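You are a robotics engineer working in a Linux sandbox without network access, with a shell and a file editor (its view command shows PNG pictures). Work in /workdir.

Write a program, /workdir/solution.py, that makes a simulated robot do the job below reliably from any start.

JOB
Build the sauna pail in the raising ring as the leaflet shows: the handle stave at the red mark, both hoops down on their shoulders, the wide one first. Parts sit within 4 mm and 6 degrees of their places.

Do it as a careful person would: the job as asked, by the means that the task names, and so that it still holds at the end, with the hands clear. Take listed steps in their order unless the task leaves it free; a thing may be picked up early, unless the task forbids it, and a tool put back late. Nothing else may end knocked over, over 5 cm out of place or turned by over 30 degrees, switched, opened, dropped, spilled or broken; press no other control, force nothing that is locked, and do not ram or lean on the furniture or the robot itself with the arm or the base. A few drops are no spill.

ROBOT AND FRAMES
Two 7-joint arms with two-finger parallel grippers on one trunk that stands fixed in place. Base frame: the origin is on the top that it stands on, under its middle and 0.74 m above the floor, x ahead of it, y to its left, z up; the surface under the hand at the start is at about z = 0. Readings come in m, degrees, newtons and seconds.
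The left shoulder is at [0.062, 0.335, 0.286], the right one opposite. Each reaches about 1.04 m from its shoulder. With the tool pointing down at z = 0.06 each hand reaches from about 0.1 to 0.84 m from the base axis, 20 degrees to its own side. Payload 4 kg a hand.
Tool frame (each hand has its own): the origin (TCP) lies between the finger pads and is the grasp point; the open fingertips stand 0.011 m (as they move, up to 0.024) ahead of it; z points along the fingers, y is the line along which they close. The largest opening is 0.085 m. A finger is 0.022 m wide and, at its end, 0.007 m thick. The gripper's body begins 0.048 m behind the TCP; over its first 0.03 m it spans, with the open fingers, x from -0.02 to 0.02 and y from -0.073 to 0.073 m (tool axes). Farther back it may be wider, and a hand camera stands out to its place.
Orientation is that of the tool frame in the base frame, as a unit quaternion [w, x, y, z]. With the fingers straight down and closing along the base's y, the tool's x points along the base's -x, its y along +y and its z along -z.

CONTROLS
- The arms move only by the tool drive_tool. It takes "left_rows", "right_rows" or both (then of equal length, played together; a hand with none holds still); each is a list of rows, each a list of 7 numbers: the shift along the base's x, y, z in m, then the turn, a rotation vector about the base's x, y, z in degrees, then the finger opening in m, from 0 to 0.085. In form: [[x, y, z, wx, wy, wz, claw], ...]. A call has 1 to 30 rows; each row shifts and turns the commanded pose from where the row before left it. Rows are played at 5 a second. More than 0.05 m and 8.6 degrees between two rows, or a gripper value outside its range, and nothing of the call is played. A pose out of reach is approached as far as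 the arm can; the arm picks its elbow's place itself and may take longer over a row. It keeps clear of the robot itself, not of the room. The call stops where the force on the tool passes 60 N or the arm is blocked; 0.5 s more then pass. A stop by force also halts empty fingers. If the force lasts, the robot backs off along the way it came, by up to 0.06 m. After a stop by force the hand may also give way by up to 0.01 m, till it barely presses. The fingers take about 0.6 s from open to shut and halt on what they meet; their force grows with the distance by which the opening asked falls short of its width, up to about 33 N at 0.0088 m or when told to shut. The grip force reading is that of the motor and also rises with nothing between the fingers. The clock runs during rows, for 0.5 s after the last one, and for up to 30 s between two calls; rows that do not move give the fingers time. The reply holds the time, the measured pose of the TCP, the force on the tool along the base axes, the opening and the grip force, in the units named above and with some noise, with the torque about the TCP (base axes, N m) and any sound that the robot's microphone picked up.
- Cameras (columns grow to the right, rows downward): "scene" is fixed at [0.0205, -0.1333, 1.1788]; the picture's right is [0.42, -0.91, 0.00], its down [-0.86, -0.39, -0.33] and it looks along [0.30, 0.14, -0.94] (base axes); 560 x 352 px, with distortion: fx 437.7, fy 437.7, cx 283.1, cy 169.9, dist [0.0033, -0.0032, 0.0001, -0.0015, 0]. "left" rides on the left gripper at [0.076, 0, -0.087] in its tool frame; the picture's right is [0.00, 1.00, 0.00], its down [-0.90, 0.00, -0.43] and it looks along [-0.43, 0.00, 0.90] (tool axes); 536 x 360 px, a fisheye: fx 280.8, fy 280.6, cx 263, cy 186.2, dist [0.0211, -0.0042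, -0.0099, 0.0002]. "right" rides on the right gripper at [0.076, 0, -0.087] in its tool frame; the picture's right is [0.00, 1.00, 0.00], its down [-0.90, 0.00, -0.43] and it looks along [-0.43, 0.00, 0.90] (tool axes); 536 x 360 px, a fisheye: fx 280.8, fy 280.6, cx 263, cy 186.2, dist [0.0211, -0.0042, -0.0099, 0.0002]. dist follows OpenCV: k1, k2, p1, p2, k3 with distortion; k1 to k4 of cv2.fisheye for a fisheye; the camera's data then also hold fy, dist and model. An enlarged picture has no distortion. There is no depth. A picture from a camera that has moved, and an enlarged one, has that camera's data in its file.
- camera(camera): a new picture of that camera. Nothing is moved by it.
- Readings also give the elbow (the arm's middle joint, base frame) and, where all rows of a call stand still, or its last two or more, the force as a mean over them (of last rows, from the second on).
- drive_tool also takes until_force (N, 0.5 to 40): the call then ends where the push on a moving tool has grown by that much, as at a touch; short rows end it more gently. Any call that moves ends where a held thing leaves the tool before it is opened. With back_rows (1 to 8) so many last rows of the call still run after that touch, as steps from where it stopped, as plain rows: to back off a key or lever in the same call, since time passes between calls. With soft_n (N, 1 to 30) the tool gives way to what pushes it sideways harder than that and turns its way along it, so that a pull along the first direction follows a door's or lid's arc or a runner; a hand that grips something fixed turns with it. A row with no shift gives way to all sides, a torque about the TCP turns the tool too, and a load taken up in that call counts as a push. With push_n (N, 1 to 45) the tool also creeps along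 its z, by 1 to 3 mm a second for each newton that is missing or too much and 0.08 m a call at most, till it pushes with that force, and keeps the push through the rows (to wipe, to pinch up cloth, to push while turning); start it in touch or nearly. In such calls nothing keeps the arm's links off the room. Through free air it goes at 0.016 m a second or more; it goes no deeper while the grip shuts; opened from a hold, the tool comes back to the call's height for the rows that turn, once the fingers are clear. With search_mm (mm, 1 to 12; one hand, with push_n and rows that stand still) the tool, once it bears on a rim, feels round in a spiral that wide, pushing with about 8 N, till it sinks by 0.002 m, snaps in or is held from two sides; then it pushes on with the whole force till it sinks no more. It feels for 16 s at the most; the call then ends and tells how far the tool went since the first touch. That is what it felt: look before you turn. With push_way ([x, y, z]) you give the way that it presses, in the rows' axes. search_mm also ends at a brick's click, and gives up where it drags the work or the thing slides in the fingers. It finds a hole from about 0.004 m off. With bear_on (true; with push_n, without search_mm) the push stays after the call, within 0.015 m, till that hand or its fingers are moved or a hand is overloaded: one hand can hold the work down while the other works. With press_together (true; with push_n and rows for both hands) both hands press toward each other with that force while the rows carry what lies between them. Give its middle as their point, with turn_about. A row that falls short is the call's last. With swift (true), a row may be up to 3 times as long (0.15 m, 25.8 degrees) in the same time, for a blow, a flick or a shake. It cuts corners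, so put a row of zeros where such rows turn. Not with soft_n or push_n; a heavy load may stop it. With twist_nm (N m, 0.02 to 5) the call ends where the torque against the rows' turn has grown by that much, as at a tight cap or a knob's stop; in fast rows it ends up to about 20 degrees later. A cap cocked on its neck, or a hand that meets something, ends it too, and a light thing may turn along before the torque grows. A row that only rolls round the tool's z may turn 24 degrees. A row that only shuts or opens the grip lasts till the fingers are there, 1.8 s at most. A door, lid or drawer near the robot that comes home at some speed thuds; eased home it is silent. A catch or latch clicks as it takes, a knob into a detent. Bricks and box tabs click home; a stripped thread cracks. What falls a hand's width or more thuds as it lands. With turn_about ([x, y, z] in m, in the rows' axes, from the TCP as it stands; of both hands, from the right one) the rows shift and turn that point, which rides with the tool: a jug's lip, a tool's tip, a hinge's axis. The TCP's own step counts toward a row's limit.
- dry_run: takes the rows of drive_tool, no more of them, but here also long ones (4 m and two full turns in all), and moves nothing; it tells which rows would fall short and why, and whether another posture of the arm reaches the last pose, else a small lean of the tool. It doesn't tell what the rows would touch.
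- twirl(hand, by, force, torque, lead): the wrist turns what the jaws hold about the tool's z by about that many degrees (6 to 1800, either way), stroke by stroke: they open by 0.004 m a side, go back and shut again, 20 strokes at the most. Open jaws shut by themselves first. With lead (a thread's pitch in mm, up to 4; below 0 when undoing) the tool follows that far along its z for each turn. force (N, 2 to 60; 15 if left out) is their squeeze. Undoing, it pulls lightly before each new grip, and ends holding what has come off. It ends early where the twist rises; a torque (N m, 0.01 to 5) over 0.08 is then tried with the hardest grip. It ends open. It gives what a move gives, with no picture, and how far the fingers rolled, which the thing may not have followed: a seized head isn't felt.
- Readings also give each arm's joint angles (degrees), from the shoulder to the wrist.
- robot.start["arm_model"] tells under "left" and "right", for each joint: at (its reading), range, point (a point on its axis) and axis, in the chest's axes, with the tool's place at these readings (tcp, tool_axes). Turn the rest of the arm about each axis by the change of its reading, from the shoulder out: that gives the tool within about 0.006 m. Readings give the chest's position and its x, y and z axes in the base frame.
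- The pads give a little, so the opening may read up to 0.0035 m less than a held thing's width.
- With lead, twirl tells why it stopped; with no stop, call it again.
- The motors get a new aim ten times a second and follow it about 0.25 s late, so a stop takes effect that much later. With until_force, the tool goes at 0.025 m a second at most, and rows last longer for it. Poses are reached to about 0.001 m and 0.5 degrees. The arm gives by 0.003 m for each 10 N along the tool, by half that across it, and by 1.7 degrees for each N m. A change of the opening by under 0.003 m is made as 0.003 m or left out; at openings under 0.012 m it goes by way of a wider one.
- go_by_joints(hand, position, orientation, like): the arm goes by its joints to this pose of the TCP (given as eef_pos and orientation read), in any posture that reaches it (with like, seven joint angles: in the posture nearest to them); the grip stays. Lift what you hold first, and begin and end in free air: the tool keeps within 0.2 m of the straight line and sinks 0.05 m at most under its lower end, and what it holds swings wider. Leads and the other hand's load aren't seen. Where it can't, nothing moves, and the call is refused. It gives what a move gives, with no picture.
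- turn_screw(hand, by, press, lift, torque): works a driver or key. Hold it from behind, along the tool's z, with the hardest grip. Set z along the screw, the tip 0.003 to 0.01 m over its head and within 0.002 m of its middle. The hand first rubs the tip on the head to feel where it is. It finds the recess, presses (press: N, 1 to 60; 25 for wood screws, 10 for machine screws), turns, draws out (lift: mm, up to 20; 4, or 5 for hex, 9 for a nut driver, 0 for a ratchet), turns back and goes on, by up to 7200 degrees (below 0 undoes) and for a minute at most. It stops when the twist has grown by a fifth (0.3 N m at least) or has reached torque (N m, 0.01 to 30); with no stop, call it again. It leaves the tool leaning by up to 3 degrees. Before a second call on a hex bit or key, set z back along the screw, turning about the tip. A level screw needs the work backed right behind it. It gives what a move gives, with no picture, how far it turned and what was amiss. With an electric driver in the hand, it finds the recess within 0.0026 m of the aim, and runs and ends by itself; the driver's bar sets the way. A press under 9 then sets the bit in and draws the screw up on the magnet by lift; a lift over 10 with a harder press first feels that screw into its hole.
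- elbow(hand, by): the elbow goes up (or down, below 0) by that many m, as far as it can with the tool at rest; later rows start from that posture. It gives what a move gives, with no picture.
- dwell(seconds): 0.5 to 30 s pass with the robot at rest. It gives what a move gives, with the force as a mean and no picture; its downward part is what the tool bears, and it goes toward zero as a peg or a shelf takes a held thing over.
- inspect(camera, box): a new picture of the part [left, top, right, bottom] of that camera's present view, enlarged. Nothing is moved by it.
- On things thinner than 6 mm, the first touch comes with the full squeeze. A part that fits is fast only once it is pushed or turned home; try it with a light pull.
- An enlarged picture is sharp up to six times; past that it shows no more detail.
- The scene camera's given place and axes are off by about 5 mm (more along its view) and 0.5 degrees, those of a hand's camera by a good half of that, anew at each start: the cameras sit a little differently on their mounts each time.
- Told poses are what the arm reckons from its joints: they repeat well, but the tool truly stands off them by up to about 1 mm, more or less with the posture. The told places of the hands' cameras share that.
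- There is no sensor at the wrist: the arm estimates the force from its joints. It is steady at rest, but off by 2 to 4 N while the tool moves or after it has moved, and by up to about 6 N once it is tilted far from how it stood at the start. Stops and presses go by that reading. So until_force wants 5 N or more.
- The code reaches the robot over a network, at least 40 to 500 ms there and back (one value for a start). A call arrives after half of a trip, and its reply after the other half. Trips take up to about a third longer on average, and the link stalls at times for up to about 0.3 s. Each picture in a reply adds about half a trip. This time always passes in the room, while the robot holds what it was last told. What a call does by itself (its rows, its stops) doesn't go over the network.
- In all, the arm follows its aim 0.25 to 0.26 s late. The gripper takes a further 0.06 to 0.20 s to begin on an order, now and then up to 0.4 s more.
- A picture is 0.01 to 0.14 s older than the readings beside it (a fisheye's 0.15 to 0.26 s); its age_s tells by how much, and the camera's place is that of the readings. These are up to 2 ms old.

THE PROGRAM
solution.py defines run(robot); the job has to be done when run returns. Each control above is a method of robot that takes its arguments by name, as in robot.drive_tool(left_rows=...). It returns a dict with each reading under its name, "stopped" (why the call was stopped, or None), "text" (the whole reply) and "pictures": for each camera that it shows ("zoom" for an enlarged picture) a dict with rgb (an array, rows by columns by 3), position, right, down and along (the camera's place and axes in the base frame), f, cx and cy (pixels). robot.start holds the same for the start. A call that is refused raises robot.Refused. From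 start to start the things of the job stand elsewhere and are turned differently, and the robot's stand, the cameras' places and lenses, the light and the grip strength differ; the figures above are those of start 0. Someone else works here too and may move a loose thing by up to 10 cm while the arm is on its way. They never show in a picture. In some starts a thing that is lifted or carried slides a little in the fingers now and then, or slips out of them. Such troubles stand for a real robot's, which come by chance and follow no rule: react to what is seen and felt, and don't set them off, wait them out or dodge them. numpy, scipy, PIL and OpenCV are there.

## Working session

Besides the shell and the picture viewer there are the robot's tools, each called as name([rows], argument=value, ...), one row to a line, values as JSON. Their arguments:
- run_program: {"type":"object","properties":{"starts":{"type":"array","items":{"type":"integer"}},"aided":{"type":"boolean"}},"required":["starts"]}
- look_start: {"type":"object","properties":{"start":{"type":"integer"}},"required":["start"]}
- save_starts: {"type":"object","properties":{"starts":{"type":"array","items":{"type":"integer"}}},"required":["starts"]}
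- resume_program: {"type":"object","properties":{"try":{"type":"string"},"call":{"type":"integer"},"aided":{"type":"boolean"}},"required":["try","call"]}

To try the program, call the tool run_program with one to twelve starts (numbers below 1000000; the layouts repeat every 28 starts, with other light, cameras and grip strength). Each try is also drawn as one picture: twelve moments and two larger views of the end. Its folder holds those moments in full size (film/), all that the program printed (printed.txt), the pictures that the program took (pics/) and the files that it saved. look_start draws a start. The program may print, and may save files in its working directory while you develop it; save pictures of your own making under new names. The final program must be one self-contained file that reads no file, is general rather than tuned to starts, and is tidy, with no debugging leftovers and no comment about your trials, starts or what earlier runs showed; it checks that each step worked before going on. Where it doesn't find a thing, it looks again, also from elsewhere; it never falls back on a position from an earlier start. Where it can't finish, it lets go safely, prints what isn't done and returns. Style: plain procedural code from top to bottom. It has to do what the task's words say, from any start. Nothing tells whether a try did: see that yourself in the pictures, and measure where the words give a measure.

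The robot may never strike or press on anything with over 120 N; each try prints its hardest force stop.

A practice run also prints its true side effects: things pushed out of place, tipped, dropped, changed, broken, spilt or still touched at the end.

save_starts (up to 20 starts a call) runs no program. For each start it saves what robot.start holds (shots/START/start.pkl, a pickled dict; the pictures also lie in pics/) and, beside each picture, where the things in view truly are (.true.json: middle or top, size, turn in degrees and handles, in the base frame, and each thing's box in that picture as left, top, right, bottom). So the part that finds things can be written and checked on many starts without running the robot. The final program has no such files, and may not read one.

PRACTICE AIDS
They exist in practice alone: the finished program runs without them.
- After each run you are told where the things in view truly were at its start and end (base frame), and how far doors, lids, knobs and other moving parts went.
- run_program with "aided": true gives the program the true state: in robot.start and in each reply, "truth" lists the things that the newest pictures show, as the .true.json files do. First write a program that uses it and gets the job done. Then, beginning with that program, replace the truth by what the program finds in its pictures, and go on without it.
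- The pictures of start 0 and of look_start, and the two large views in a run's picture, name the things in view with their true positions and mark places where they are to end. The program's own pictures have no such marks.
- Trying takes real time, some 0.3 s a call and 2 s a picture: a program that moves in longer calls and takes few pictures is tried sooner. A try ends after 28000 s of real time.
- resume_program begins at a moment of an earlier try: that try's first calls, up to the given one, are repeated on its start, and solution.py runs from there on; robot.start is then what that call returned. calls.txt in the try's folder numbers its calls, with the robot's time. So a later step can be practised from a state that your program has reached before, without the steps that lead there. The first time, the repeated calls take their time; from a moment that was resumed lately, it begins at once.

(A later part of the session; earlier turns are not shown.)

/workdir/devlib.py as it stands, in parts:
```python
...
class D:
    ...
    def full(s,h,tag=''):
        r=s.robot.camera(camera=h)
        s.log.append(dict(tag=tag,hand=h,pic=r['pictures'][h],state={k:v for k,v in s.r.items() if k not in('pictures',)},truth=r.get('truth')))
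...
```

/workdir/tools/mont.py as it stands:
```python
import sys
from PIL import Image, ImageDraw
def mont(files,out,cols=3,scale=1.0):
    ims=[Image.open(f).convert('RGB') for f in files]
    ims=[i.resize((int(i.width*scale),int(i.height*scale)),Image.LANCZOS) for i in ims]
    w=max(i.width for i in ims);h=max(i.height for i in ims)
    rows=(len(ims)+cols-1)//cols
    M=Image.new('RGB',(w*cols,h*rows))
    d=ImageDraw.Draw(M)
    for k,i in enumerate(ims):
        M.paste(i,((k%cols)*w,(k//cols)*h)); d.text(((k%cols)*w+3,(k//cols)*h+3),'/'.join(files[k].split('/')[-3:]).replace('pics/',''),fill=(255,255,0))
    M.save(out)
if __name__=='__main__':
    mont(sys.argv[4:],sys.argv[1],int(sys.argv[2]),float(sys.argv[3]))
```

View /workdir/tmp/a.png

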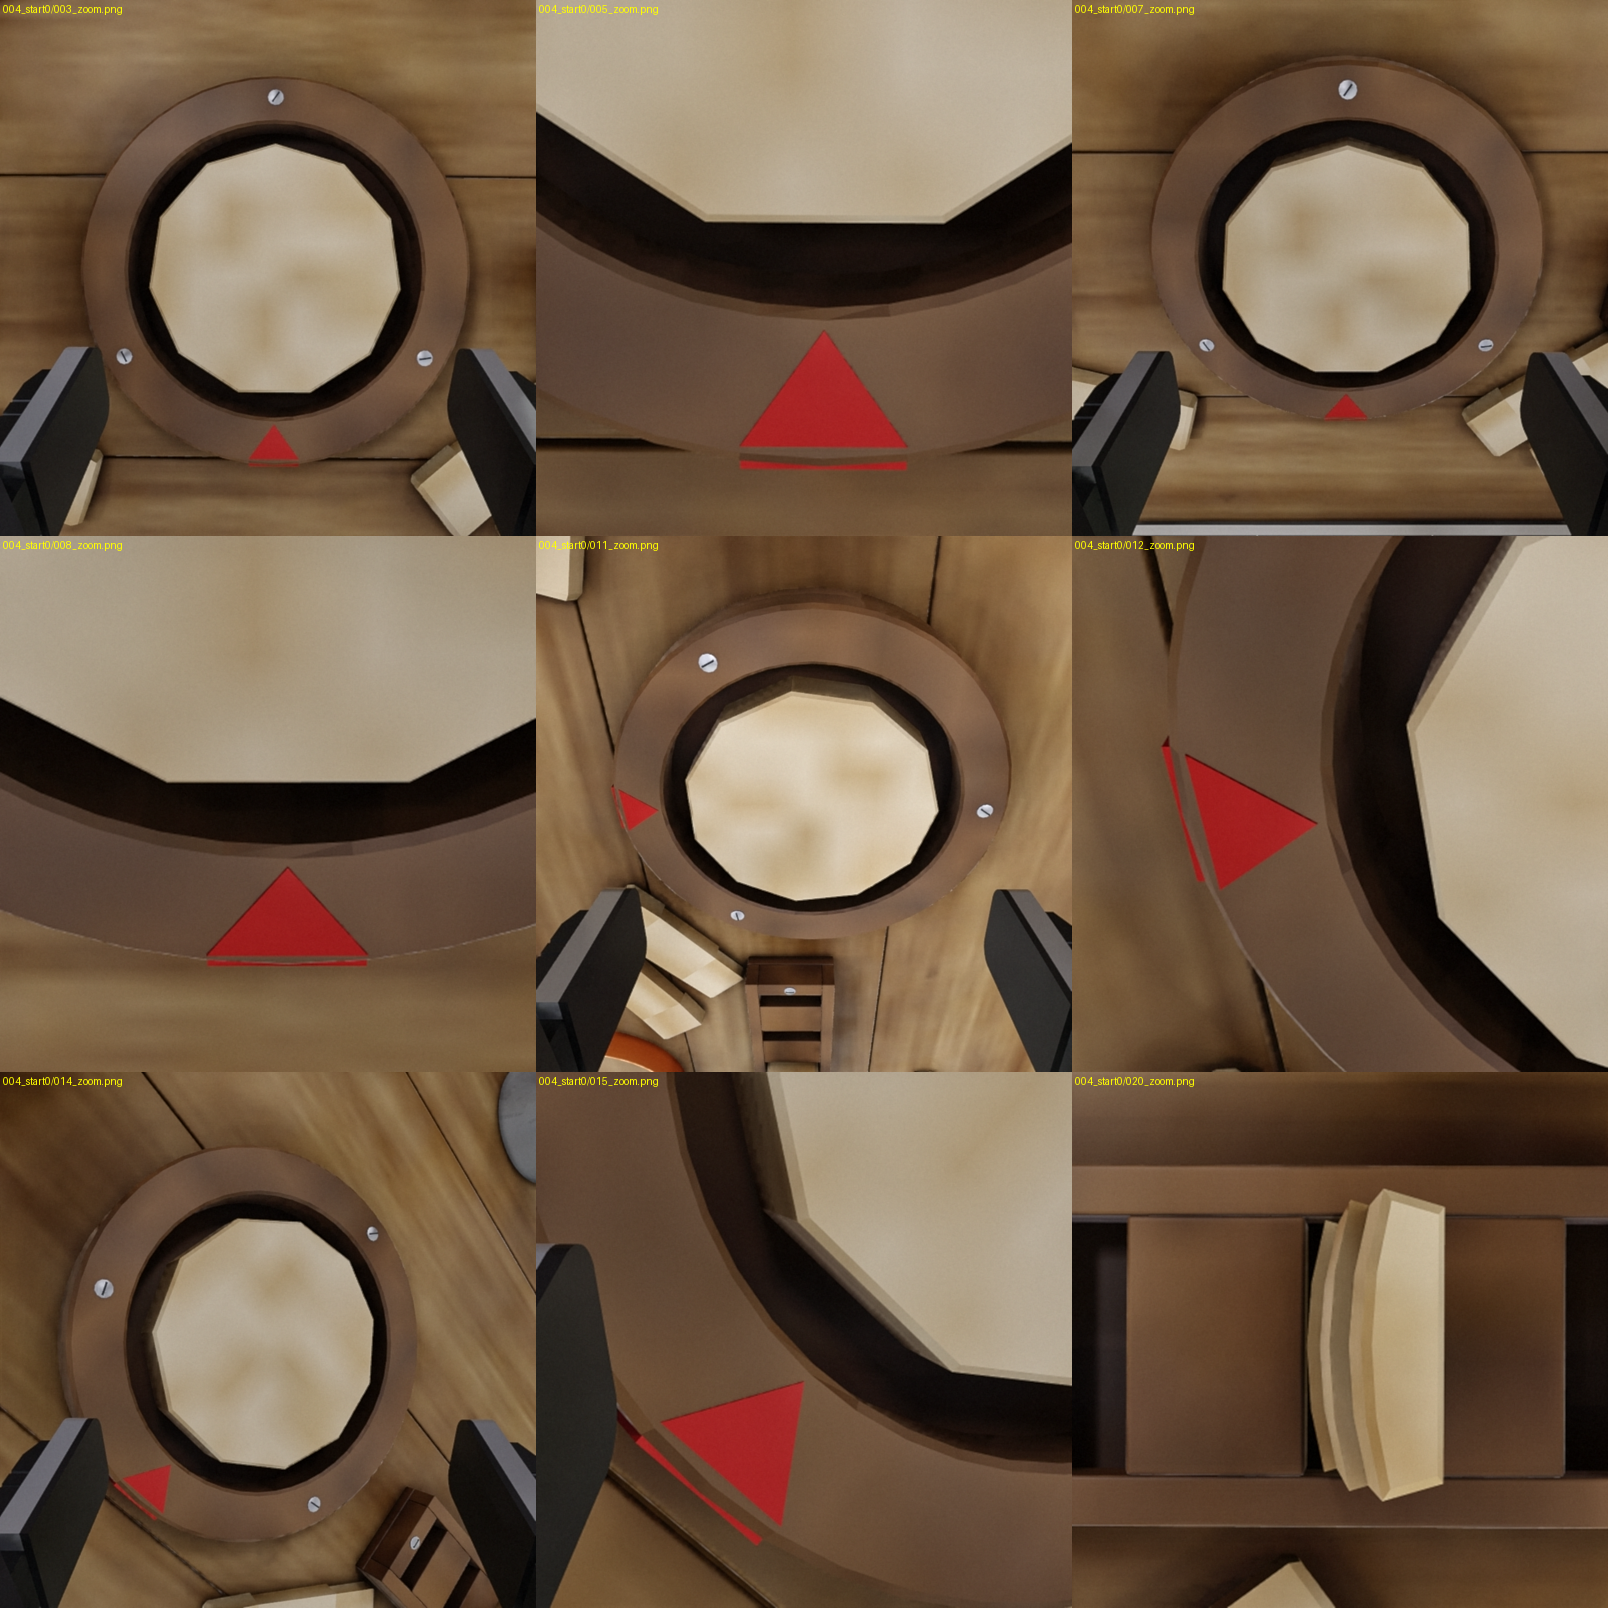

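View /workdir/runs/004_start0/film.png

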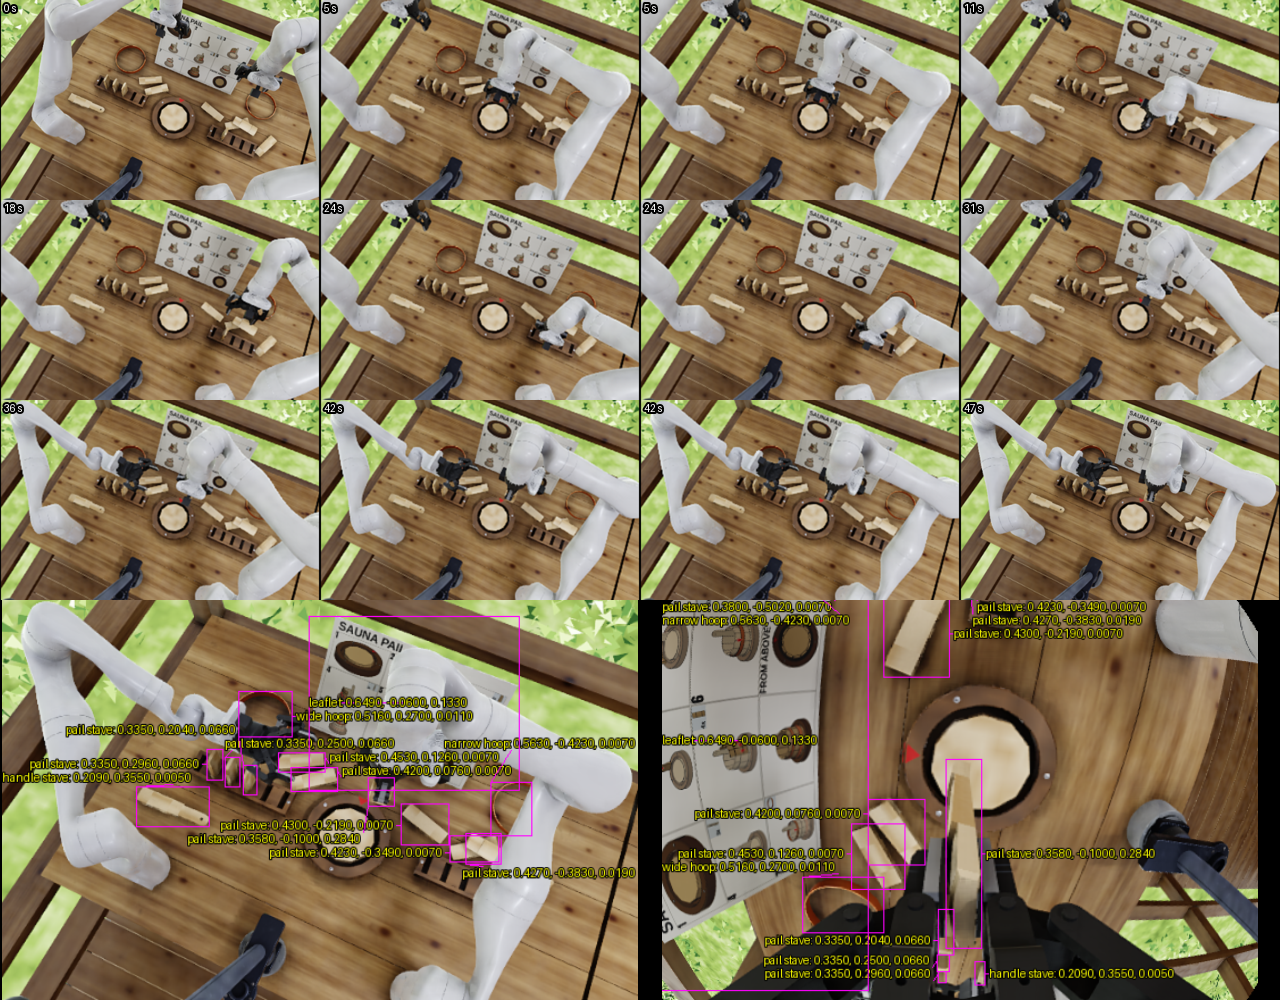

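```bash
cd /workdir; P=runs/004_start0/pics; python3 tools/mont.py tmp/a.png 3 1 $P/021_zoom.png $P/032_zoom.png $P/036_zoom.png $P/039_zoom.png $P/042_zoom.png $P/045_zoom.png $P/037_zoom.png $P/043_zoom.png $P/029_right.png
```

```text
(no output)
```

View /workdir/tmp/a.png

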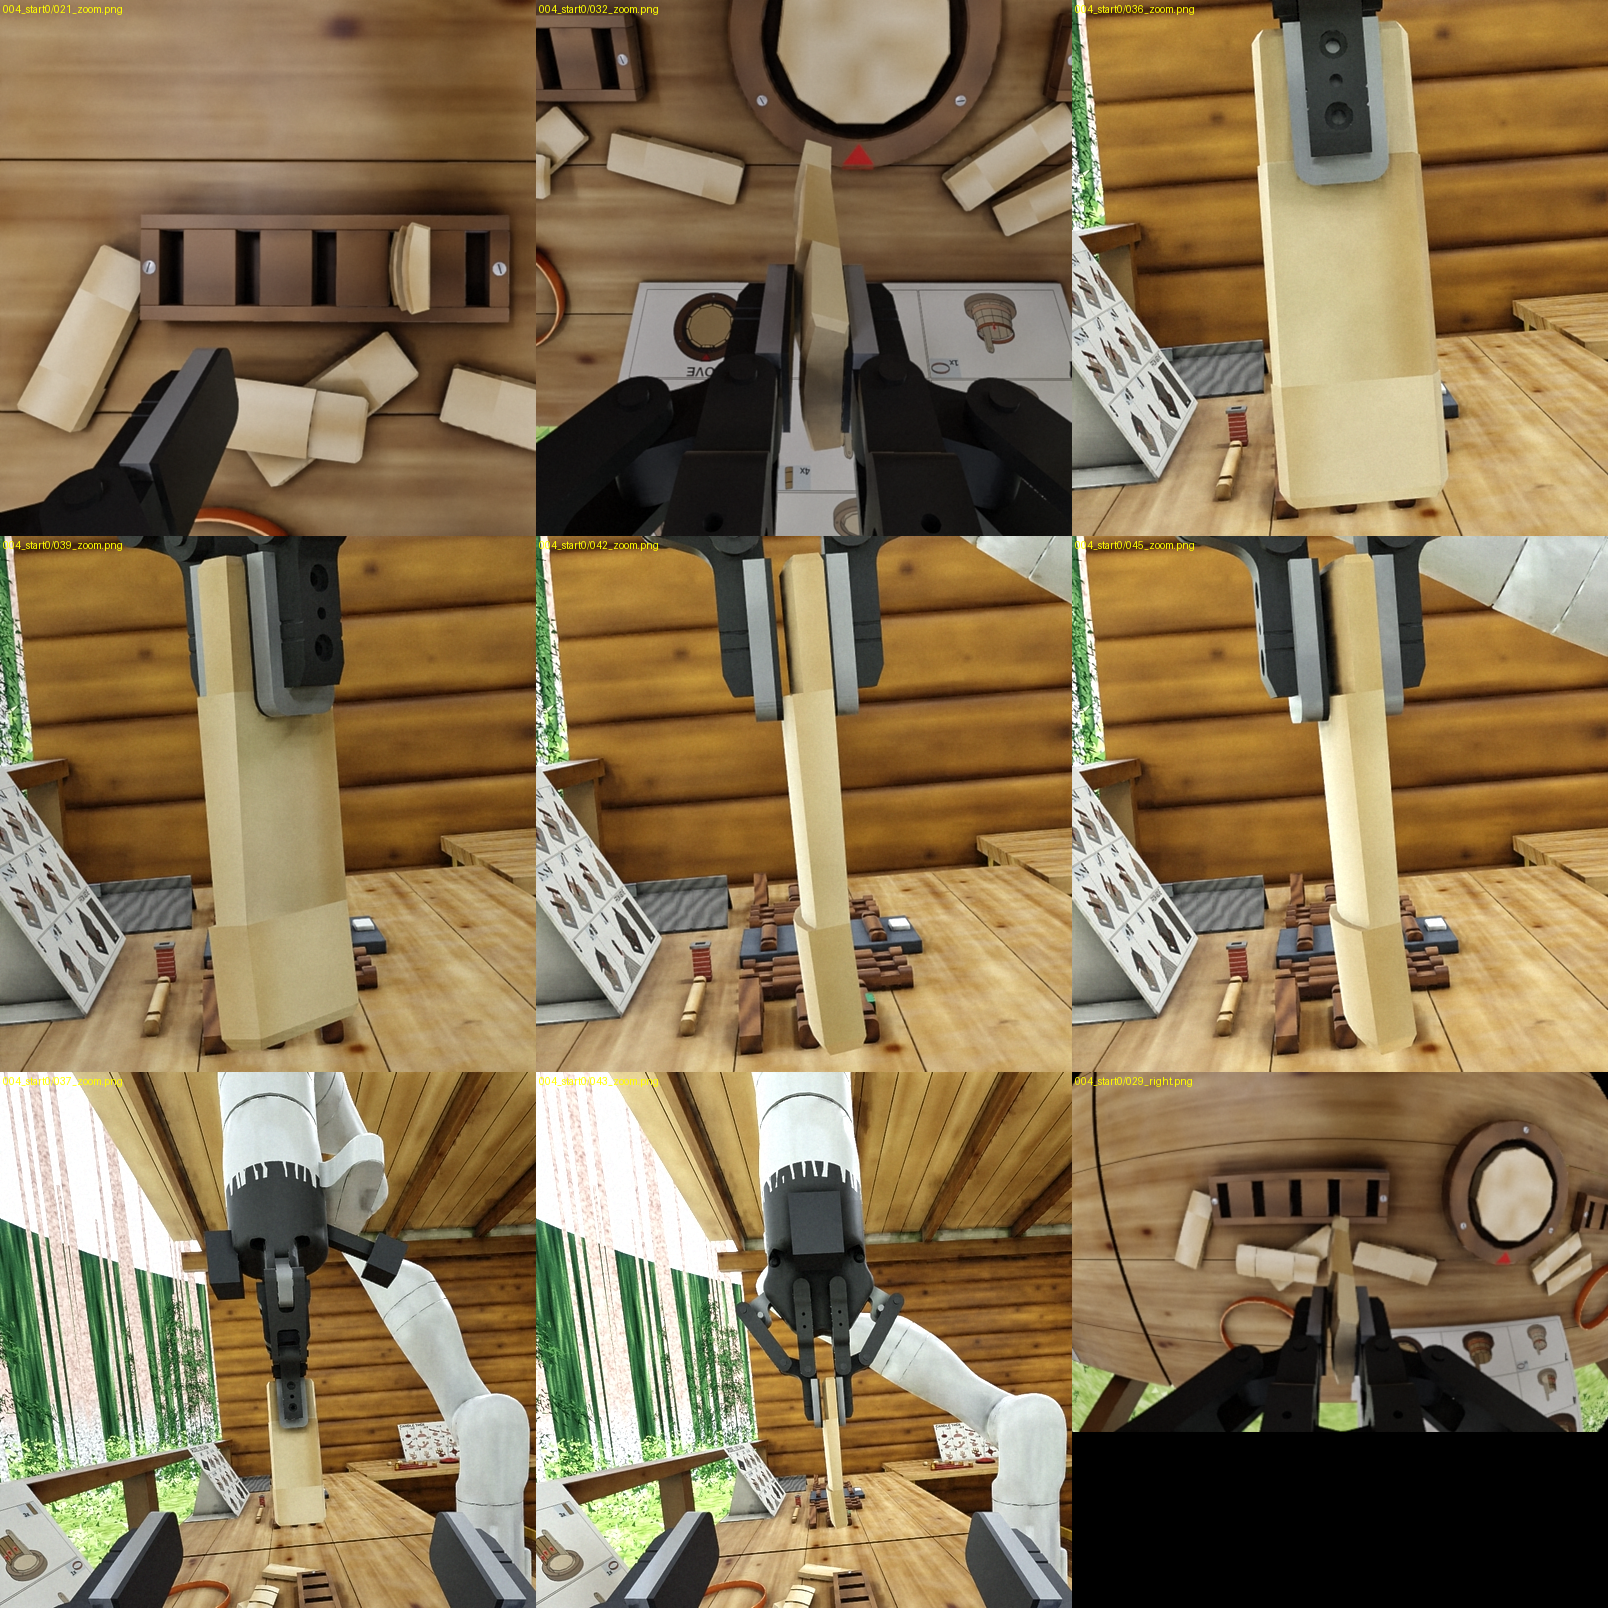

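```bash
cd /workdir; cp runs/004_start0/log.pkl tmp/log004.pkl; cat > tools/mfit.py <<'EOF'
import numpy as np, cv2, pickle
from scipy.spatial.transform import Rotation as Rot
from scipy.optimize import least_squares
from scipy.ndimage import map_coordinates
def pose(r,h):
    q=r[h+'_orientation']; return np.array(r[h+'_eef_pos']), Rot.from_quat([q[1],q[2],q[3],q[0]]).as_matrix()
def camR(pic):
    R=np.c_[pic['right'],pic['down'],pic['along']]; u,s,v=np.linalg.svd(R); return u@v
def proj(pic,P,corr=np.zeros(6)):
    R=camR(pic); c=(np.asarray(P)-pic['position'])@R
    c=Rot.from_rotvec(corr[3:]).inv().apply(c-corr[:3])
    return c[...,:2]/c[...,2:]*pic['f']+[pic['cx'],pic['cy']]
def ray(pic,uv):
    return camR(pic)@np.array([(uv[0]-pic['cx'])/pic['f'],(uv[1]-pic['cy'])/pic['f'],1])
def onz(pic,uv,z):
    d=ray(pic,uv); return pic['position']+d*(z-pic['position'][2])/d[2]
def tri(obs):
    A=np.zeros((3,3));b=np.zeros(3)
    for pic,uv in obs:
        d=ray(pic,uv); d/=np.linalg.norm(d); M=np.eye(3)-np.outer(d,d); A+=M;b+=M@pic['position']
    return np.linalg.solve(A,b)
def search(img,uv,nrm,rng,sig=0.7,sign=0):
    t=np.arange(-rng-1,rng+1.01,0.5)
    pts=uv[:,None,:]+t[None,:,None]*nrm[:,None,:]
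    im=cv2.GaussianBlur(img.astype(np.float32),(0,0),sig)
    pr=np.stack([map_coordinates(im[...,c],[pts[...,1],pts[...,0]],order=1,mode='nearest') for c in range(3)],-1)
    g=pr[:,2:]-pr[:,:-2]; t=t[1:-1]
    m=np.linalg.norm(g,axis=-1)
    if np.any(sign): m=np.where(g.sum(-1)*np.asarray(sign).reshape(-1,1)>=0,m,0)
    k=np.clip(np.argmax(m*np.exp(-0.5*(t/rng)**2),1),1,len(t)-2); i=np.arange(len(k))
    a,b,c=m[i,k-1],m[i,k],m[i,k+1]
    off=t[k]+0.5*np.clip(0.5*(a-c)/np.minimum(a-2*b+c,-1e-6),-1,1)
    ok=(uv>3).all(1)&(uv[:,0]<img.shape[1]-4)&(uv[:,1]<img.shape[0]-4)
    return off,b*ok
EOF
python3 - <<'EOF'
import sys; sys.path.insert(0,'tools')
from mfit import *
L=pickle.load(open('tmp/log004.pkl','rb'))
for i,l in enumerate(L): print(i,l['tag'],l['hand'],l['pic']['f'],l['pic']['cx'],l['pic']['cy'],l['pic']['age_s'])
print(L[0]['truth'][0] if L[0]['truth'] else None)
P=[l['pic'] for l in L]
# manual points (montage coordinates minus tile offset)
def T(*o): 
    X=tri([(P[i],uv) for i,uv in o]); print(np.round(X*1000,1),[np.round(proj(P[i],X)-uv,1) for i,uv in o]); return X
T((0,(276,97)),(2,(1348-1072,90)),(4,(985-536,811-536)),(6,(373,1234-1072)))
T((0,(124,356)),(2,(1207-1072,345)),(4,(708-536,663-536)),(6,(104,1288-1072)))
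T((0,(425,358)),(2,(1486-1072,345)),(4,(737-536,915-536)),(6,(314,1504-1072)))
T((1,(824-536,331)),(3,(288,867-536)),(5,(1317-1072,823-536)),(7,(803-536,1382-1072)))
T((1,(740-536,446)),(3,(207,955-536)),(5,(1186-1072,755-536)),(7,(662-536,1422-1072)))
T((1,(908-536,447)),(3,(367,955-536)),(5,(1220-1072,889-536)),(7,(781-536,1526-1072)))
T((1,(706-536,221)),(3,(167,782-536)),(5,(1407-1072,724-536)),(7,(797-536,1219-1072)))
T((1,(944-536,222)),(3,(410,782-536)),(5,(1438-1072,917-536)),(7,(951-536,1371-1072)))
for l in L[14:]:
    print(l['tag'],[t for t in l['truth'] if t['centre'][2]>0.2], l['state']['right_eef_pos'],l['state']['right_orientation'])
EOF
```

```text
0 ring right 498.2 268.9 268.2 0.204
1 ringmark right 1666.3 270.8 -189.6 0.213
2 ring right 500.1 269.0 271.8 0.221
3 ringmark right 1874.6 271.2 -132.5 0.2
4 ring right 497.1 270.2 273.1 0.217
5 ringmark right 1642.9 730.0 278.3 0.206
6 ring right 500.5 269.0 267.0 0.209
7 ringmark right 1488.2 557.6 -63.0 0.207
8  right 280.8 263.0 186.2 0.23
9 stave top right 1702.7 270.9 272.1 0.21
10 rack right 502.4 399.7 268.2 0.222
11  right 280.8 263.0 186.2 0.227
12  right 280.8 263.0 186.2 0.21
13  right 280.8 263.0 186.2 0.209
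14 own right 488.6 270.2 215.3 0.23
15 held0 left 1122.6 304.3 283.7 0.229
16 gripper0 left 340.2 304.0 385.9 0.241
17 held45 left 1122.6 304.3 283.7 0.251
18 held90 left 1122.6 304.3 283.7 0.248
19 gripper90 left 340.2 304.0 385.9 0.254
20 held135 left 1122.6 304.3 283.7 0.236
21 held180 left 1122.6 304.3 283.7 0.239
22 gripper180 left 340.2 304.0 385.9 0.228
{'name': 'handle stave', 'centre': [0.209, 0.355, 0.005], 'size': [0.021, 0.043, 0.187], 'yaw': 124.0, 'tilt': 95, 'foot_top_z': [-0.014, 0.024]}
[229.6 -57.2  32.1] [array([-1.7, -3.2]), array([-1. , -2.9]), array([-3.9,  3.7]), array([-2.4,  0.4])]
[ 364.  -135.4   30.7] [array([-0.9, -2.7]), array([-1.9, -1.9]), array([-2.7,  3.9]), array([-2. ,  1.9])]
[364.5  20.6  31.3] [array([-1.1, -2.8]), array([-0.6, -1.7]), array([-2.1,  3.3]), array([-2. ,  0.5])]
[399.  -57.5  31.7] [array([-2.9, -8.8]), array([-2.9, -8.6]), array([-11. ,  11.2]), array([-4.3,  1.9])]
[416.7 -70.5  31.9] [array([-2.8, -9. ]), array([-2.9, -8.6]), array([-11. ,  11.5]), array([-4.7,  2.6])]
[416.8 -44.6  32. ] [array([-3.7, -8.7]), array([-1.9, -8.6]), array([-10.4,  11.2]), array([-4.4,  2. ])]
[381.9 -76.1  32.1] [array([-4.6, -8.5]), array([-3.5, -9.4]), array([-10.7,  11.3]), array([-3.8,  3.9])]
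[382.1 -39.1  32.3] [array([-3.2, -7.7]), array([-3.3, -8.9]), array([-10. ,  10.4]), array([-3.4,  2. ])]
own [{'name': 'pail stave', 'centre': [0.36, -0.099, 0.285], 'size': [0.019, 0.043, 0.115], 'yaw': -90.0, 'tilt': 4, 'foot_top_z': [0.227, 0.343]}] [0.3595, -0.0996, 0.3299] [-0.001, 0.0, 1.0, 0.001]
held0 [{'name': 'pail stave', 'centre': [0.36, -0.099, 0.284], 'size': [0.019, 0.043, 0.115], 'yaw': -90.0, 'tilt': 4, 'foot_top_z': [0.226, 0.342]}] [0.3597, -0.0991, 0.3299] [0.0, 0.0, 1.0, 0.002]
gripper0 [{'name': 'pail stave', 'centre': [0.36, -0.099, 0.284], 'size': [0.019, 0.043, 0.115], 'yaw': -90.0, 'tilt': 4, 'foot_top_z': [0.226, 0.342]}] [0.3597, -0.0991, 0.3299] [0.0, 0.0, 1.0, 0.002]
held45 [{'name': 'pail stave', 'centre': [0.36, -0.1, 0.285], 'size': [0.019, 0.043, 0.115], 'yaw': -45.0, 'tilt': 3, 'foot_top_z': [0.227, 0.343]}] [0.36, -0.1005, 0.3303] [0.002, -0.383, 0.924, -0.002]
held90 [{'name': 'pail stave', 'centre': [0.359, -0.1, 0.285], 'size': [0.019, 0.043, 0.115], 'yaw': 0.0, 'tilt': 4, 'foot_top_z': [0.227, 0.343]}] [0.3598, -0.1001, 0.3299] [0.0, 0.708, -0.706, -0.001]
gripper90 [{'name': 'pail stave', 'centre': [0.359, -0.1, 0.285], 'size': [0.019, 0.043, 0.115], 'yaw': 0.0, 'tilt': 4, 'foot_top_z': [0.227, 0.343]}] [0.3598, -0.1001, 0.3299] [0.0, 0.708, -0.706, -0.001]
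held135 [{'name': 'pail stave', 'centre': [0.359, -0.099, 0.284], 'size': [0.019, 0.043, 0.115], 'yaw': 9.0, 'tilt': 4, 'foot_top_z': [0.226, 0.342]}] [0.3591, -0.0998, 0.3295] [0.0, 0.758, -0.652, 0.0]
held180 [{'name': 'pail stave', 'centre': [0.358, -0.1, 0.284], 'size': [0.019, 0.043, 0.115], 'yaw': 9.0, 'tilt': 4, 'foot_top_z': [0.226, 0.342]}] [0.3583, -0.1, 0.3297] [0.001, 0.761, -0.649, 0.001]
gripper180 [{'name': 'pail stave', 'centre': [0.358, -0.1, 0.284], 'size': [0.019, 0.043, 0.115], 'yaw': 9.0, 'tilt': 4, 'foot_top_z': [0.226, 0.342]}] [0.3583, -0.1, 0.3297] [0.001, 0.761, -0.649, 0.001]
```

```bash
cd /workdir; cat > tmp/ringfit.py <<'EOF'
import sys; sys.path.insert(0,'tools')
from mfit import *
L=pickle.load(open('tmp/log004.pkl','rb')); P=[l['pic'] for l in L]
obs={'s0':[(0,(276,97)),(2,(1348-1072,90)),(4,(985-536,811-536)),(6,(373,1234-1072))],
's1':[(0,(124,356)),(2,(1207-1072,345)),(4,(708-536,663-536)),(6,(104,1288-1072))],
's2':[(0,(425,358)),(2,(1486-1072,345)),(4,(737-536,915-536)),(6,(314,1504-1072))],
't0':[(1,(824-536,331)),(3,(288,867-536)),(5,(1317-1072,823-536)),(7,(803-536,1382-1072))],
't1':[(1,(740-536,446)),(3,(207,955-536)),(5,(1186-1072,755-536)),(7,(662-536,1422-1072))],
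't2':[(1,(908-536,447)),(3,(367,955-536)),(5,(1220-1072,889-536)),(7,(781-536,1526-1072))],
'd1':[(1,(706-536,221)),(3,(167,782-536)),(5,(1407-1072,724-536)),(7,(797-536,1219-1072))],
'd2':[(1,(944-536,222)),(3,(410,782-536)),(5,(1438-1072,917-536)),(7,(951-536,1371-1072))]}
X0=np.array([tri([(P[i],uv) for i,uv in o]) for o in obs.values()])
def res(x):
    r=[]
    for X,o in zip(x[6:].reshape(-1,3),obs.values()):
        for i,uv in o: r+=list((proj(P[i],X,x[:6])-uv)/P[i]['f']*260/0.3)
    return np.r_[r,x[:3]/0.003,x[3:6]/0.005]
s=least_squares(res,np.r_[np.zeros(6),X0.ravel()])
print(np.round(s.x[:3]*1000,2),np.degrees(s.x[3:6]).round(2),np.std(s.fun)*0.3)
X=s.x[6:].reshape(-1,3); C=X[:3].mean(0); print(C); print(np.round((X-[C[0],C[1],0])*1000,1))
corr=s.x[:6]
# top-down rectified profile at z
for i in (1,3):
    pic=P[i]
    for z in (0.030,):
        r=np.arange(0.055,0.105,0.0001); pts=np.c_[C[0]+r,C[1]+0*r+0.004,z+0*r]
        uv=proj(pic,pts,corr); g=map_coordinates(pic['rgb'][...,0].astype(float),[uv[:,1],uv[:,0]],order=1)
        d=np.abs(g[2:]-g[:-2]); k=[j for j in range(3,len(d)-3) if d[j]==d[j-3:j+4].max() and d[j]>1.5]
        print(i,[(round(r[j+1]*1000,1),round(g[j+2]-g[j],0)) for j in k])
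im=np.hstack([(255*(P[i]['rgb']/255.)**0.45).astype(np.uint8) for i in (3,5,7)])
cv2.imwrite('tmp/a.png',im[...,::-1])
pickle.dump((C,corr),open('tmp/ring004.pkl','wb'))
EOF
python3 tmp/ringfit.py
```

```text
[-2.26  0.02  0.76] [ 0.05 -0.16 -0.11] 0.16449966569801136
[ 0.32051128 -0.0595479   0.03131367]
[[-89.5   0.1  31.5]
 [ 44.5 -77.7  31.4]
 [ 44.9  77.6  31. ]
 [ 79.2  -0.3  32.1]
 [ 96.8 -13.2  32.4]
 [ 97.   12.5  32.3]
 [ 62.3 -18.8  32.4]
 [ 62.5  18.   32.4]]
1 [(np.float64(55.9), np.float64(2.0)), (np.float64(56.8), np.float64(-2.0)), (np.float64(58.1), np.float64(3.0)), (np.float64(59.0), np.float64(2.0)), (np.float64(60.0), np.float64(2.0)), (np.float64(61.8), np.float64(-8.0)), (np.float64(63.0), np.float64(-94.0)), (np.float64(64.0), np.float64(2.0)), (np.float64(65.4), np.float64(2.0)), (np.float64(66.6), np.float64(2.0)), (np.float64(68.1), np.float64(2.0)), (np.float64(68.9), np.float64(-2.0)), (np.float64(70.1), np.float64(2.0)), (np.float64(70.6), np.float64(-3.0)), (np.float64(71.3), np.float64(2.0)), (np.float64(71.9), np.float64(-3.0)), (np.float64(73.4), np.float64(3.0)), (np.float64(74.9), np.float64(2.0)), (np.float64(75.9), np.float64(32.0)), (np.float64(77.0), np.float64(-13.0)), (np.float64(77.9), np.float64(22.0)), (np.float64(79.0), np.float64(-2.0)), (np.float64(80.0), np.float64(-2.0)), (np.float64(80.4), np.float64(-2.0)), (np.float64(81.5), np.float64(-3.0)), (np.float64(82.8), np.float64(-2.0)), (np.float64(83.2), np.float64(-2.0)), (np.float64(85.1), np.float64(-4.0)), (np.float64(85.9), np.float64(19.0)), (np.float64(87.0), np.float64(2.0)), (np.float64(87.6), np.float64(-2.0)), (np.float64(89.3), np.float64(2.0)), (np.float64(89.8), np.float64(-2.0)), (np.float64(91.1), np.float64(-2.0)), (np.float64(91.7), np.float64(2.0)), (np.float64(92.3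), np.float64(-2.0)), (np.float64(92.7), np.float64(2.0)), (np.float64(93.6), np.float64(2.0)), (np.float64(94.6), np.float64(-2.0)), (np.float64(95.3), np.float64(-3.0)), (np.float64(96.9), np.float64(-2.0)), (np.float64(97.9), np.float64(-20.0)), (np.float64(99.4), np.float64(-12.0)), (np.float64(100.6), np.float64(28.0)), (np.float64(101.4), np.float64(-26.0)), (np.float64(103.4), np.float64(2.0))]
3 [(np.float64(56.0), np.float64(-2.0)), (np.float64(57.7), np.float64(-2.0)), (np.float64(58.5), np.float64(2.0)), (np.float64(59.8), np.float64(-2.0)), (np.float64(62.2), np.float64(2.0)), (np.float64(63.0), np.float64(-2.0)), (np.float64(64.4), np.float64(-61.0)), (np.float64(65.5), np.float64(2.0)), (np.float64(66.4), np.float64(2.0)), (np.float64(68.9), np.float64(2.0)), (np.float64(69.9), np.float64(2.0)), (np.float64(73.8), np.float64(2.0)), (np.float64(76.3), np.float64(25.0)), (np.float64(77.8), np.float64(-8.0)), (np.float64(79.0), np.float64(14.0)), (np.float64(83.2), np.float64(2.0)), (np.float64(84.0), np.float64(4.0)), (np.float64(87.0), np.float64(-10.0)), (np.float64(87.6), np.float64(24.0)), (np.float64(90.1), np.float64(2.0)), (np.float64(98.3), np.float64(-2.0)), (np.float64(99.4), np.float64(-14.0)), (np.float64(100.6), np.float64(22.0)), (np.float64(101.7), np.float64(-11.0)), (np.float64(103.0), np.float64(3.0)), (np.float64(103.6), np.float64(2.0)), (np.float64(104.0), np.float64(2.0))]
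```

View /workdir/tmp/a.png

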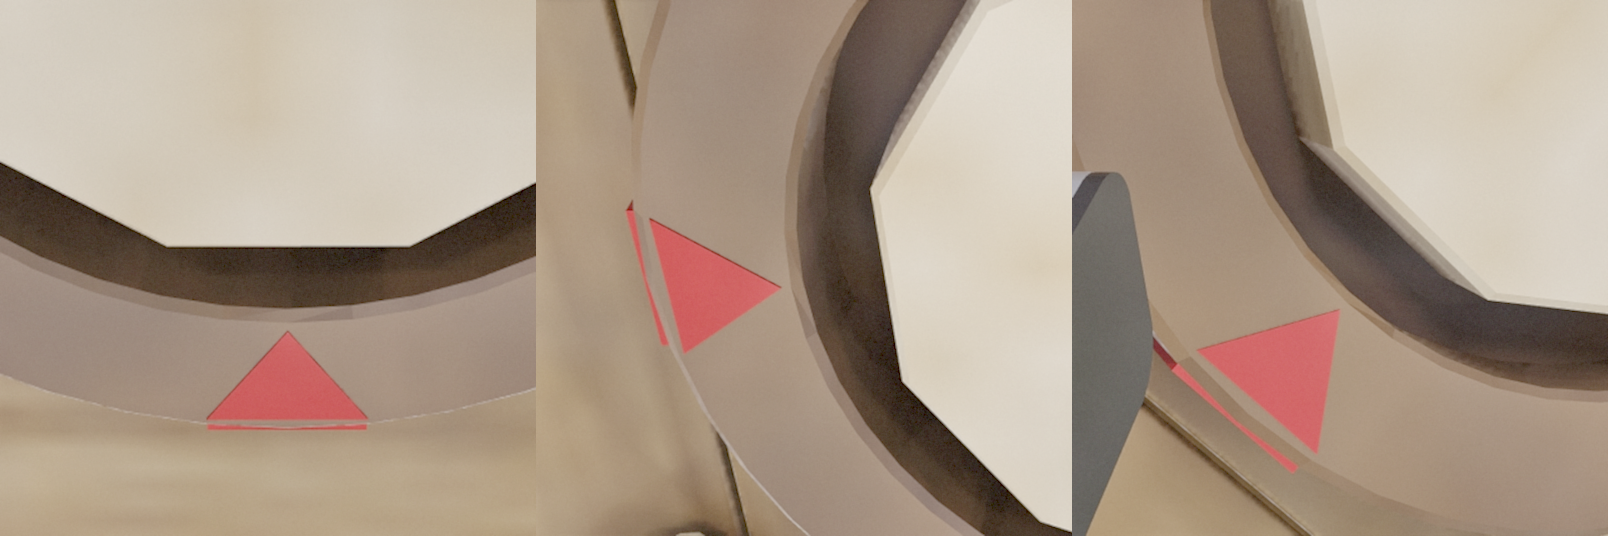

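```bash
cd /workdir; cat >> tools/mfit.py <<'EOF'
from scipy.spatial import ConvexHull
def convex(V):
    H=ConvexHull(V); eq=H.equations; planes=[];fid=[]
    for e in eq:
        for k,p in enumerate(planes):
            if p[:3]@e[:3]>0.99995: fid.append(k);break
        else: fid.append(len(planes)); planes.append(e)
    E={}
    for i,(sx,nb) in enumerate(zip(H.simplices,H.neighbors)):
        for k in range(3):
            if fid[i]!=fid[nb[k]]: E[tuple(sorted(np.delete(sx,k)))]=(fid[i],fid[nb[k]])
    return dict(V=V,P=np.array(planes),E=np.array(list(E.keys())),F=np.array(list(E.values())))
def hit(S,eye,X,shrink=0.0):
    d=X-eye; num=-(S['P'][:,:3]@eye+S['P'][:,3]+shrink); den=d@S['P'][:,:3].T
    t=num/np.where(np.abs(den)<1e-12,1e-12,den)
    t0=np.where(den<0,t,-np.inf).max(1); t1=np.where(den>=0,t,np.inf).min(1)
    return np.where(t0<t1,t0,np.inf)
def samples(solids,eye,step=0.002,crease=True):
    out=[]
    for k,S in enumerate(solids):
        front=S['P'][:,:3]@eye+S['P'][:,3]>0
        for (i,j),(f,g) in zip(S['E'],S['F']):
            sil=front[f]!=front[g]
            if not sil and not(crease and front[f] and S['P'][f,:3]@S['P'][g,:3]<0.85): continue
            n=int(np.linalg.norm(S['V'][i]-S['V'][j])/step)
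            if n<1: continue
            t=(np.arange(n)+0.5)/n; X=S['V'][i]+t[:,None]*(S['V'][j]-S['V'][i])
            th=np.full(n,np.inf)
            for m,O in enumerate(solids):
                if m!=k: th=np.minimum(th,hit(O,eye,X,-0.00002))
            for tt,h in zip(t,th):
                if h>0.9995: out.append((k,i,j,tt,sil and np.isinf(h)))
    return out
EOF
cat > tmp/stavefit.py <<'EOF'
import sys; sys.path.insert(0,'tools')
from mfit import *
L=pickle.load(open('tmp/log004.pkl','rb')); C,corrR=pickle.load(open('tmp/ring004.pkl','rb'))
names='a0 s z1 z2 H t1 t2 t3 w0 ws bev cb cbz ct ctz sag s1 s2 s3'.split()
p0=np.array([64,0.07,28.5,83,115,12,10,9,18.5,0.02,0.293,1.5,2,1,1.5,2.8,0,0,0])
def sect(p,z,t,c=0):
    a=p['a0']-p['s']*z; w=p['w0']-p['ws']*z
    xe=t-p['sag']; 
    pts=[(a+c,w-c*0.75),(a+xe-c*0.8,w+xe*p['bev']-c*1.2),(a+t-0.33-c,(w+xe*p['bev'])/3-c*0.1)]
    return [(x,y*s,z) for x,y in pts for s in(1,-1)]
def model(v):
    p=dict(zip(names,v))
    A=sect(p,0,p['t1'],p['cb'])+sect(p,p['cbz'],p['t1'])+sect(p,p['z1'],p['t1']+p['s1'])
    B=sect(p,p['z1'],p['t2'])+sect(p,p['z2'],p['t2']+p['s2'])
    D=sect(p,p['z2'],p['t3'])+sect(p,p['H']-p['ctz'],p['t3']+p['s3'])+sect(p,p['H'],p['t3']+p['s3'],p['ct'])
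    return [(np.array(x)-[66,0,57.5])/1000 for x in(A,B,D)]
views=[15,17,18,20,9]
# per-view pose
def init(i):
    if i==9: return np.r_[0.335,-0.301,0.0655,Rot.from_euler('z',-90,degrees=True).as_rotvec()]
    p,R=pose(L[i]['state'],'right'); Rd=np.diag([-1,1,-1.])
    return np.r_[p+[0,0,-0.045],(Rot.from_matrix(R@Rd.T)*Rot.from_euler('yz',[3.5,-90],degrees=True)).as_rotvec()]
poses=np.array([init(i) for i in views]); v=p0.copy()
def pj(i,ps,X): return proj(L[i]['pic'],Rot.from_rotvec(ps[3:]).apply(X)+ps[:3],corrR if i==9 else np.zeros(6))
for it,rng in enumerate([25,20,14,10,7,5,4,3,3,2.5]):
    V=model(v); S=[convex(x) for x in V]; obs=[]
    for i,ps in zip(views,poses):
        pic=L[i]['pic']; eye=Rot.from_rotvec(ps[3:]).inv().apply(pic['position']-ps[:3])
        sm=samples(S,eye,0.001,crease=it>3)
        if it<4: sm=[s for s in sm if s[4]]
        off=np.cumsum([0]+[len(x) for x in V]); I=np.array([off[s[0]]+s[1] for s in sm]);J=np.array([off[s[0]]+s[2] for s in sm]);t=np.array([s[3] for s in sm])[:,None]
        W=np.vstack(V); X=W[I]*(1-t)+W[J]*t
        keep=np.ones(len(X),bool)
        if i in(17,18,20) and it<6: keep=X[:,2]<0.019
        if i==15: keep=~((np.abs(X[:,1])<0.014)&(X[:,2]>0.015))
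        I,J,t,X=I[keep],J[keep],t[keep],X[keep]
        uv=pj(i,ps,X); d=pj(i,ps,W[J])-pj(i,ps,W[I]); n=np.c_[d[:,1],-d[:,0]]; n/=np.linalg.norm(n,axis=1)[:,None]
        o,m=search(pic['rgb'],uv,n,rng,1.0); w=np.clip(m/12,0,1)*(m>3)
        obs.append((I,J,t,uv+o[:,None]*n,n,w))
    def res(x):
        vv=x[:len(v)]; W=np.vstack(model(vv)); r=[]
        for k,(i,(I,J,t,q,n,w)) in enumerate(zip(views,obs)):
            ps=x[len(v)+6*k:][:6]
            r.append(((pj(i,ps,W[I]*(1-t)+W[J]*t)-q)*n).sum(1)*w)
            r.append((ps[:3]-init(i)[:3])/0.002)
        sg=np.array([1e-3,1e-4,2,2,.03,2,2,2,2,.02,.05,1,1,1,1,1,.3,.3,.3])*(0.01 if it<3 else 1)
        return np.concatenate(r+[(vv-p0)/sg])
    s=least_squares(res,np.r_[v,poses.ravel()],loss='soft_l1',f_scale=0.5,x_scale='jac',max_nfev=15)
    v=s.x[:len(v)]; poses=s.x[len(v):].reshape(-1,6)
print(dict(zip(names,v.round(3).tolist()))); print(np.median(np.abs(s.fun)))
for i,ps in zip(views,poses): print(i,(ps[:3]*1000).round(1),Rot.from_rotvec(ps[3:]).as_euler('ZYX',degrees=True).round(2))
ims=[]
V=model(v); S=[convex(x) for x in V]
for i,ps in zip(views,poses):
    pic=L[i]['pic']; eye=Rot.from_rotvec(ps[3:]).inv().apply(pic['position']-ps[:3])
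    im=cv2.resize(pic['rgb'],None,fx=2,fy=2,interpolation=cv2.INTER_CUBIC)
    for k,a,b,t,sil in samples(S,eye,0.001):
        uv=pj(i,ps,V[k][a]*(1-t)+V[k][b]*t)*2+0.5; cv2.circle(im,tuple(np.round(uv).astype(int)),0,(0,0,255) if sil else (255,0,0),-1)
    ims.append(im[:,320:800] if i!=9 else im[:,420:800])
cv2.imwrite('tmp/a.png',np.hstack([ims[0],ims[1][:,50:],ims[2][:,100:400],ims[4]])[...,::-1])
EOF
python3 tmp/stavefit.py
```

```text
{'a0': 64.0, 's': 0.07, 'z1': 30.647, 'z2': 84.797, 'H': 115.001, 't1': 11.453, 't2': 10.97, 't3': 10.096, 'w0': 19.893, 'ws': 0.021, 'bev': 0.211, 'cb': 2.132, 'cbz': 3.813, 'ct': 0.673, 'ctz': 5.123, 'sag': 2.904, 's1': 1.815, 's2': 1.667, 's3': 0.27}
0.36707338001858125
15 [358.5 -92.8 285.8] [-8.509e+01  3.610e+00  7.000e-02]
17 [359.3 -92.7 286.6] [-42.6    3.67   0.71]
18 [358.6 -95.5 285.5] [0.9  3.65 0.87]
20 [357.7 -96.2 285.1] [9.24 3.66 1.19]
9 [ 335.5 -300.9   61.4] [-90.11  -0.14   0.19]
```

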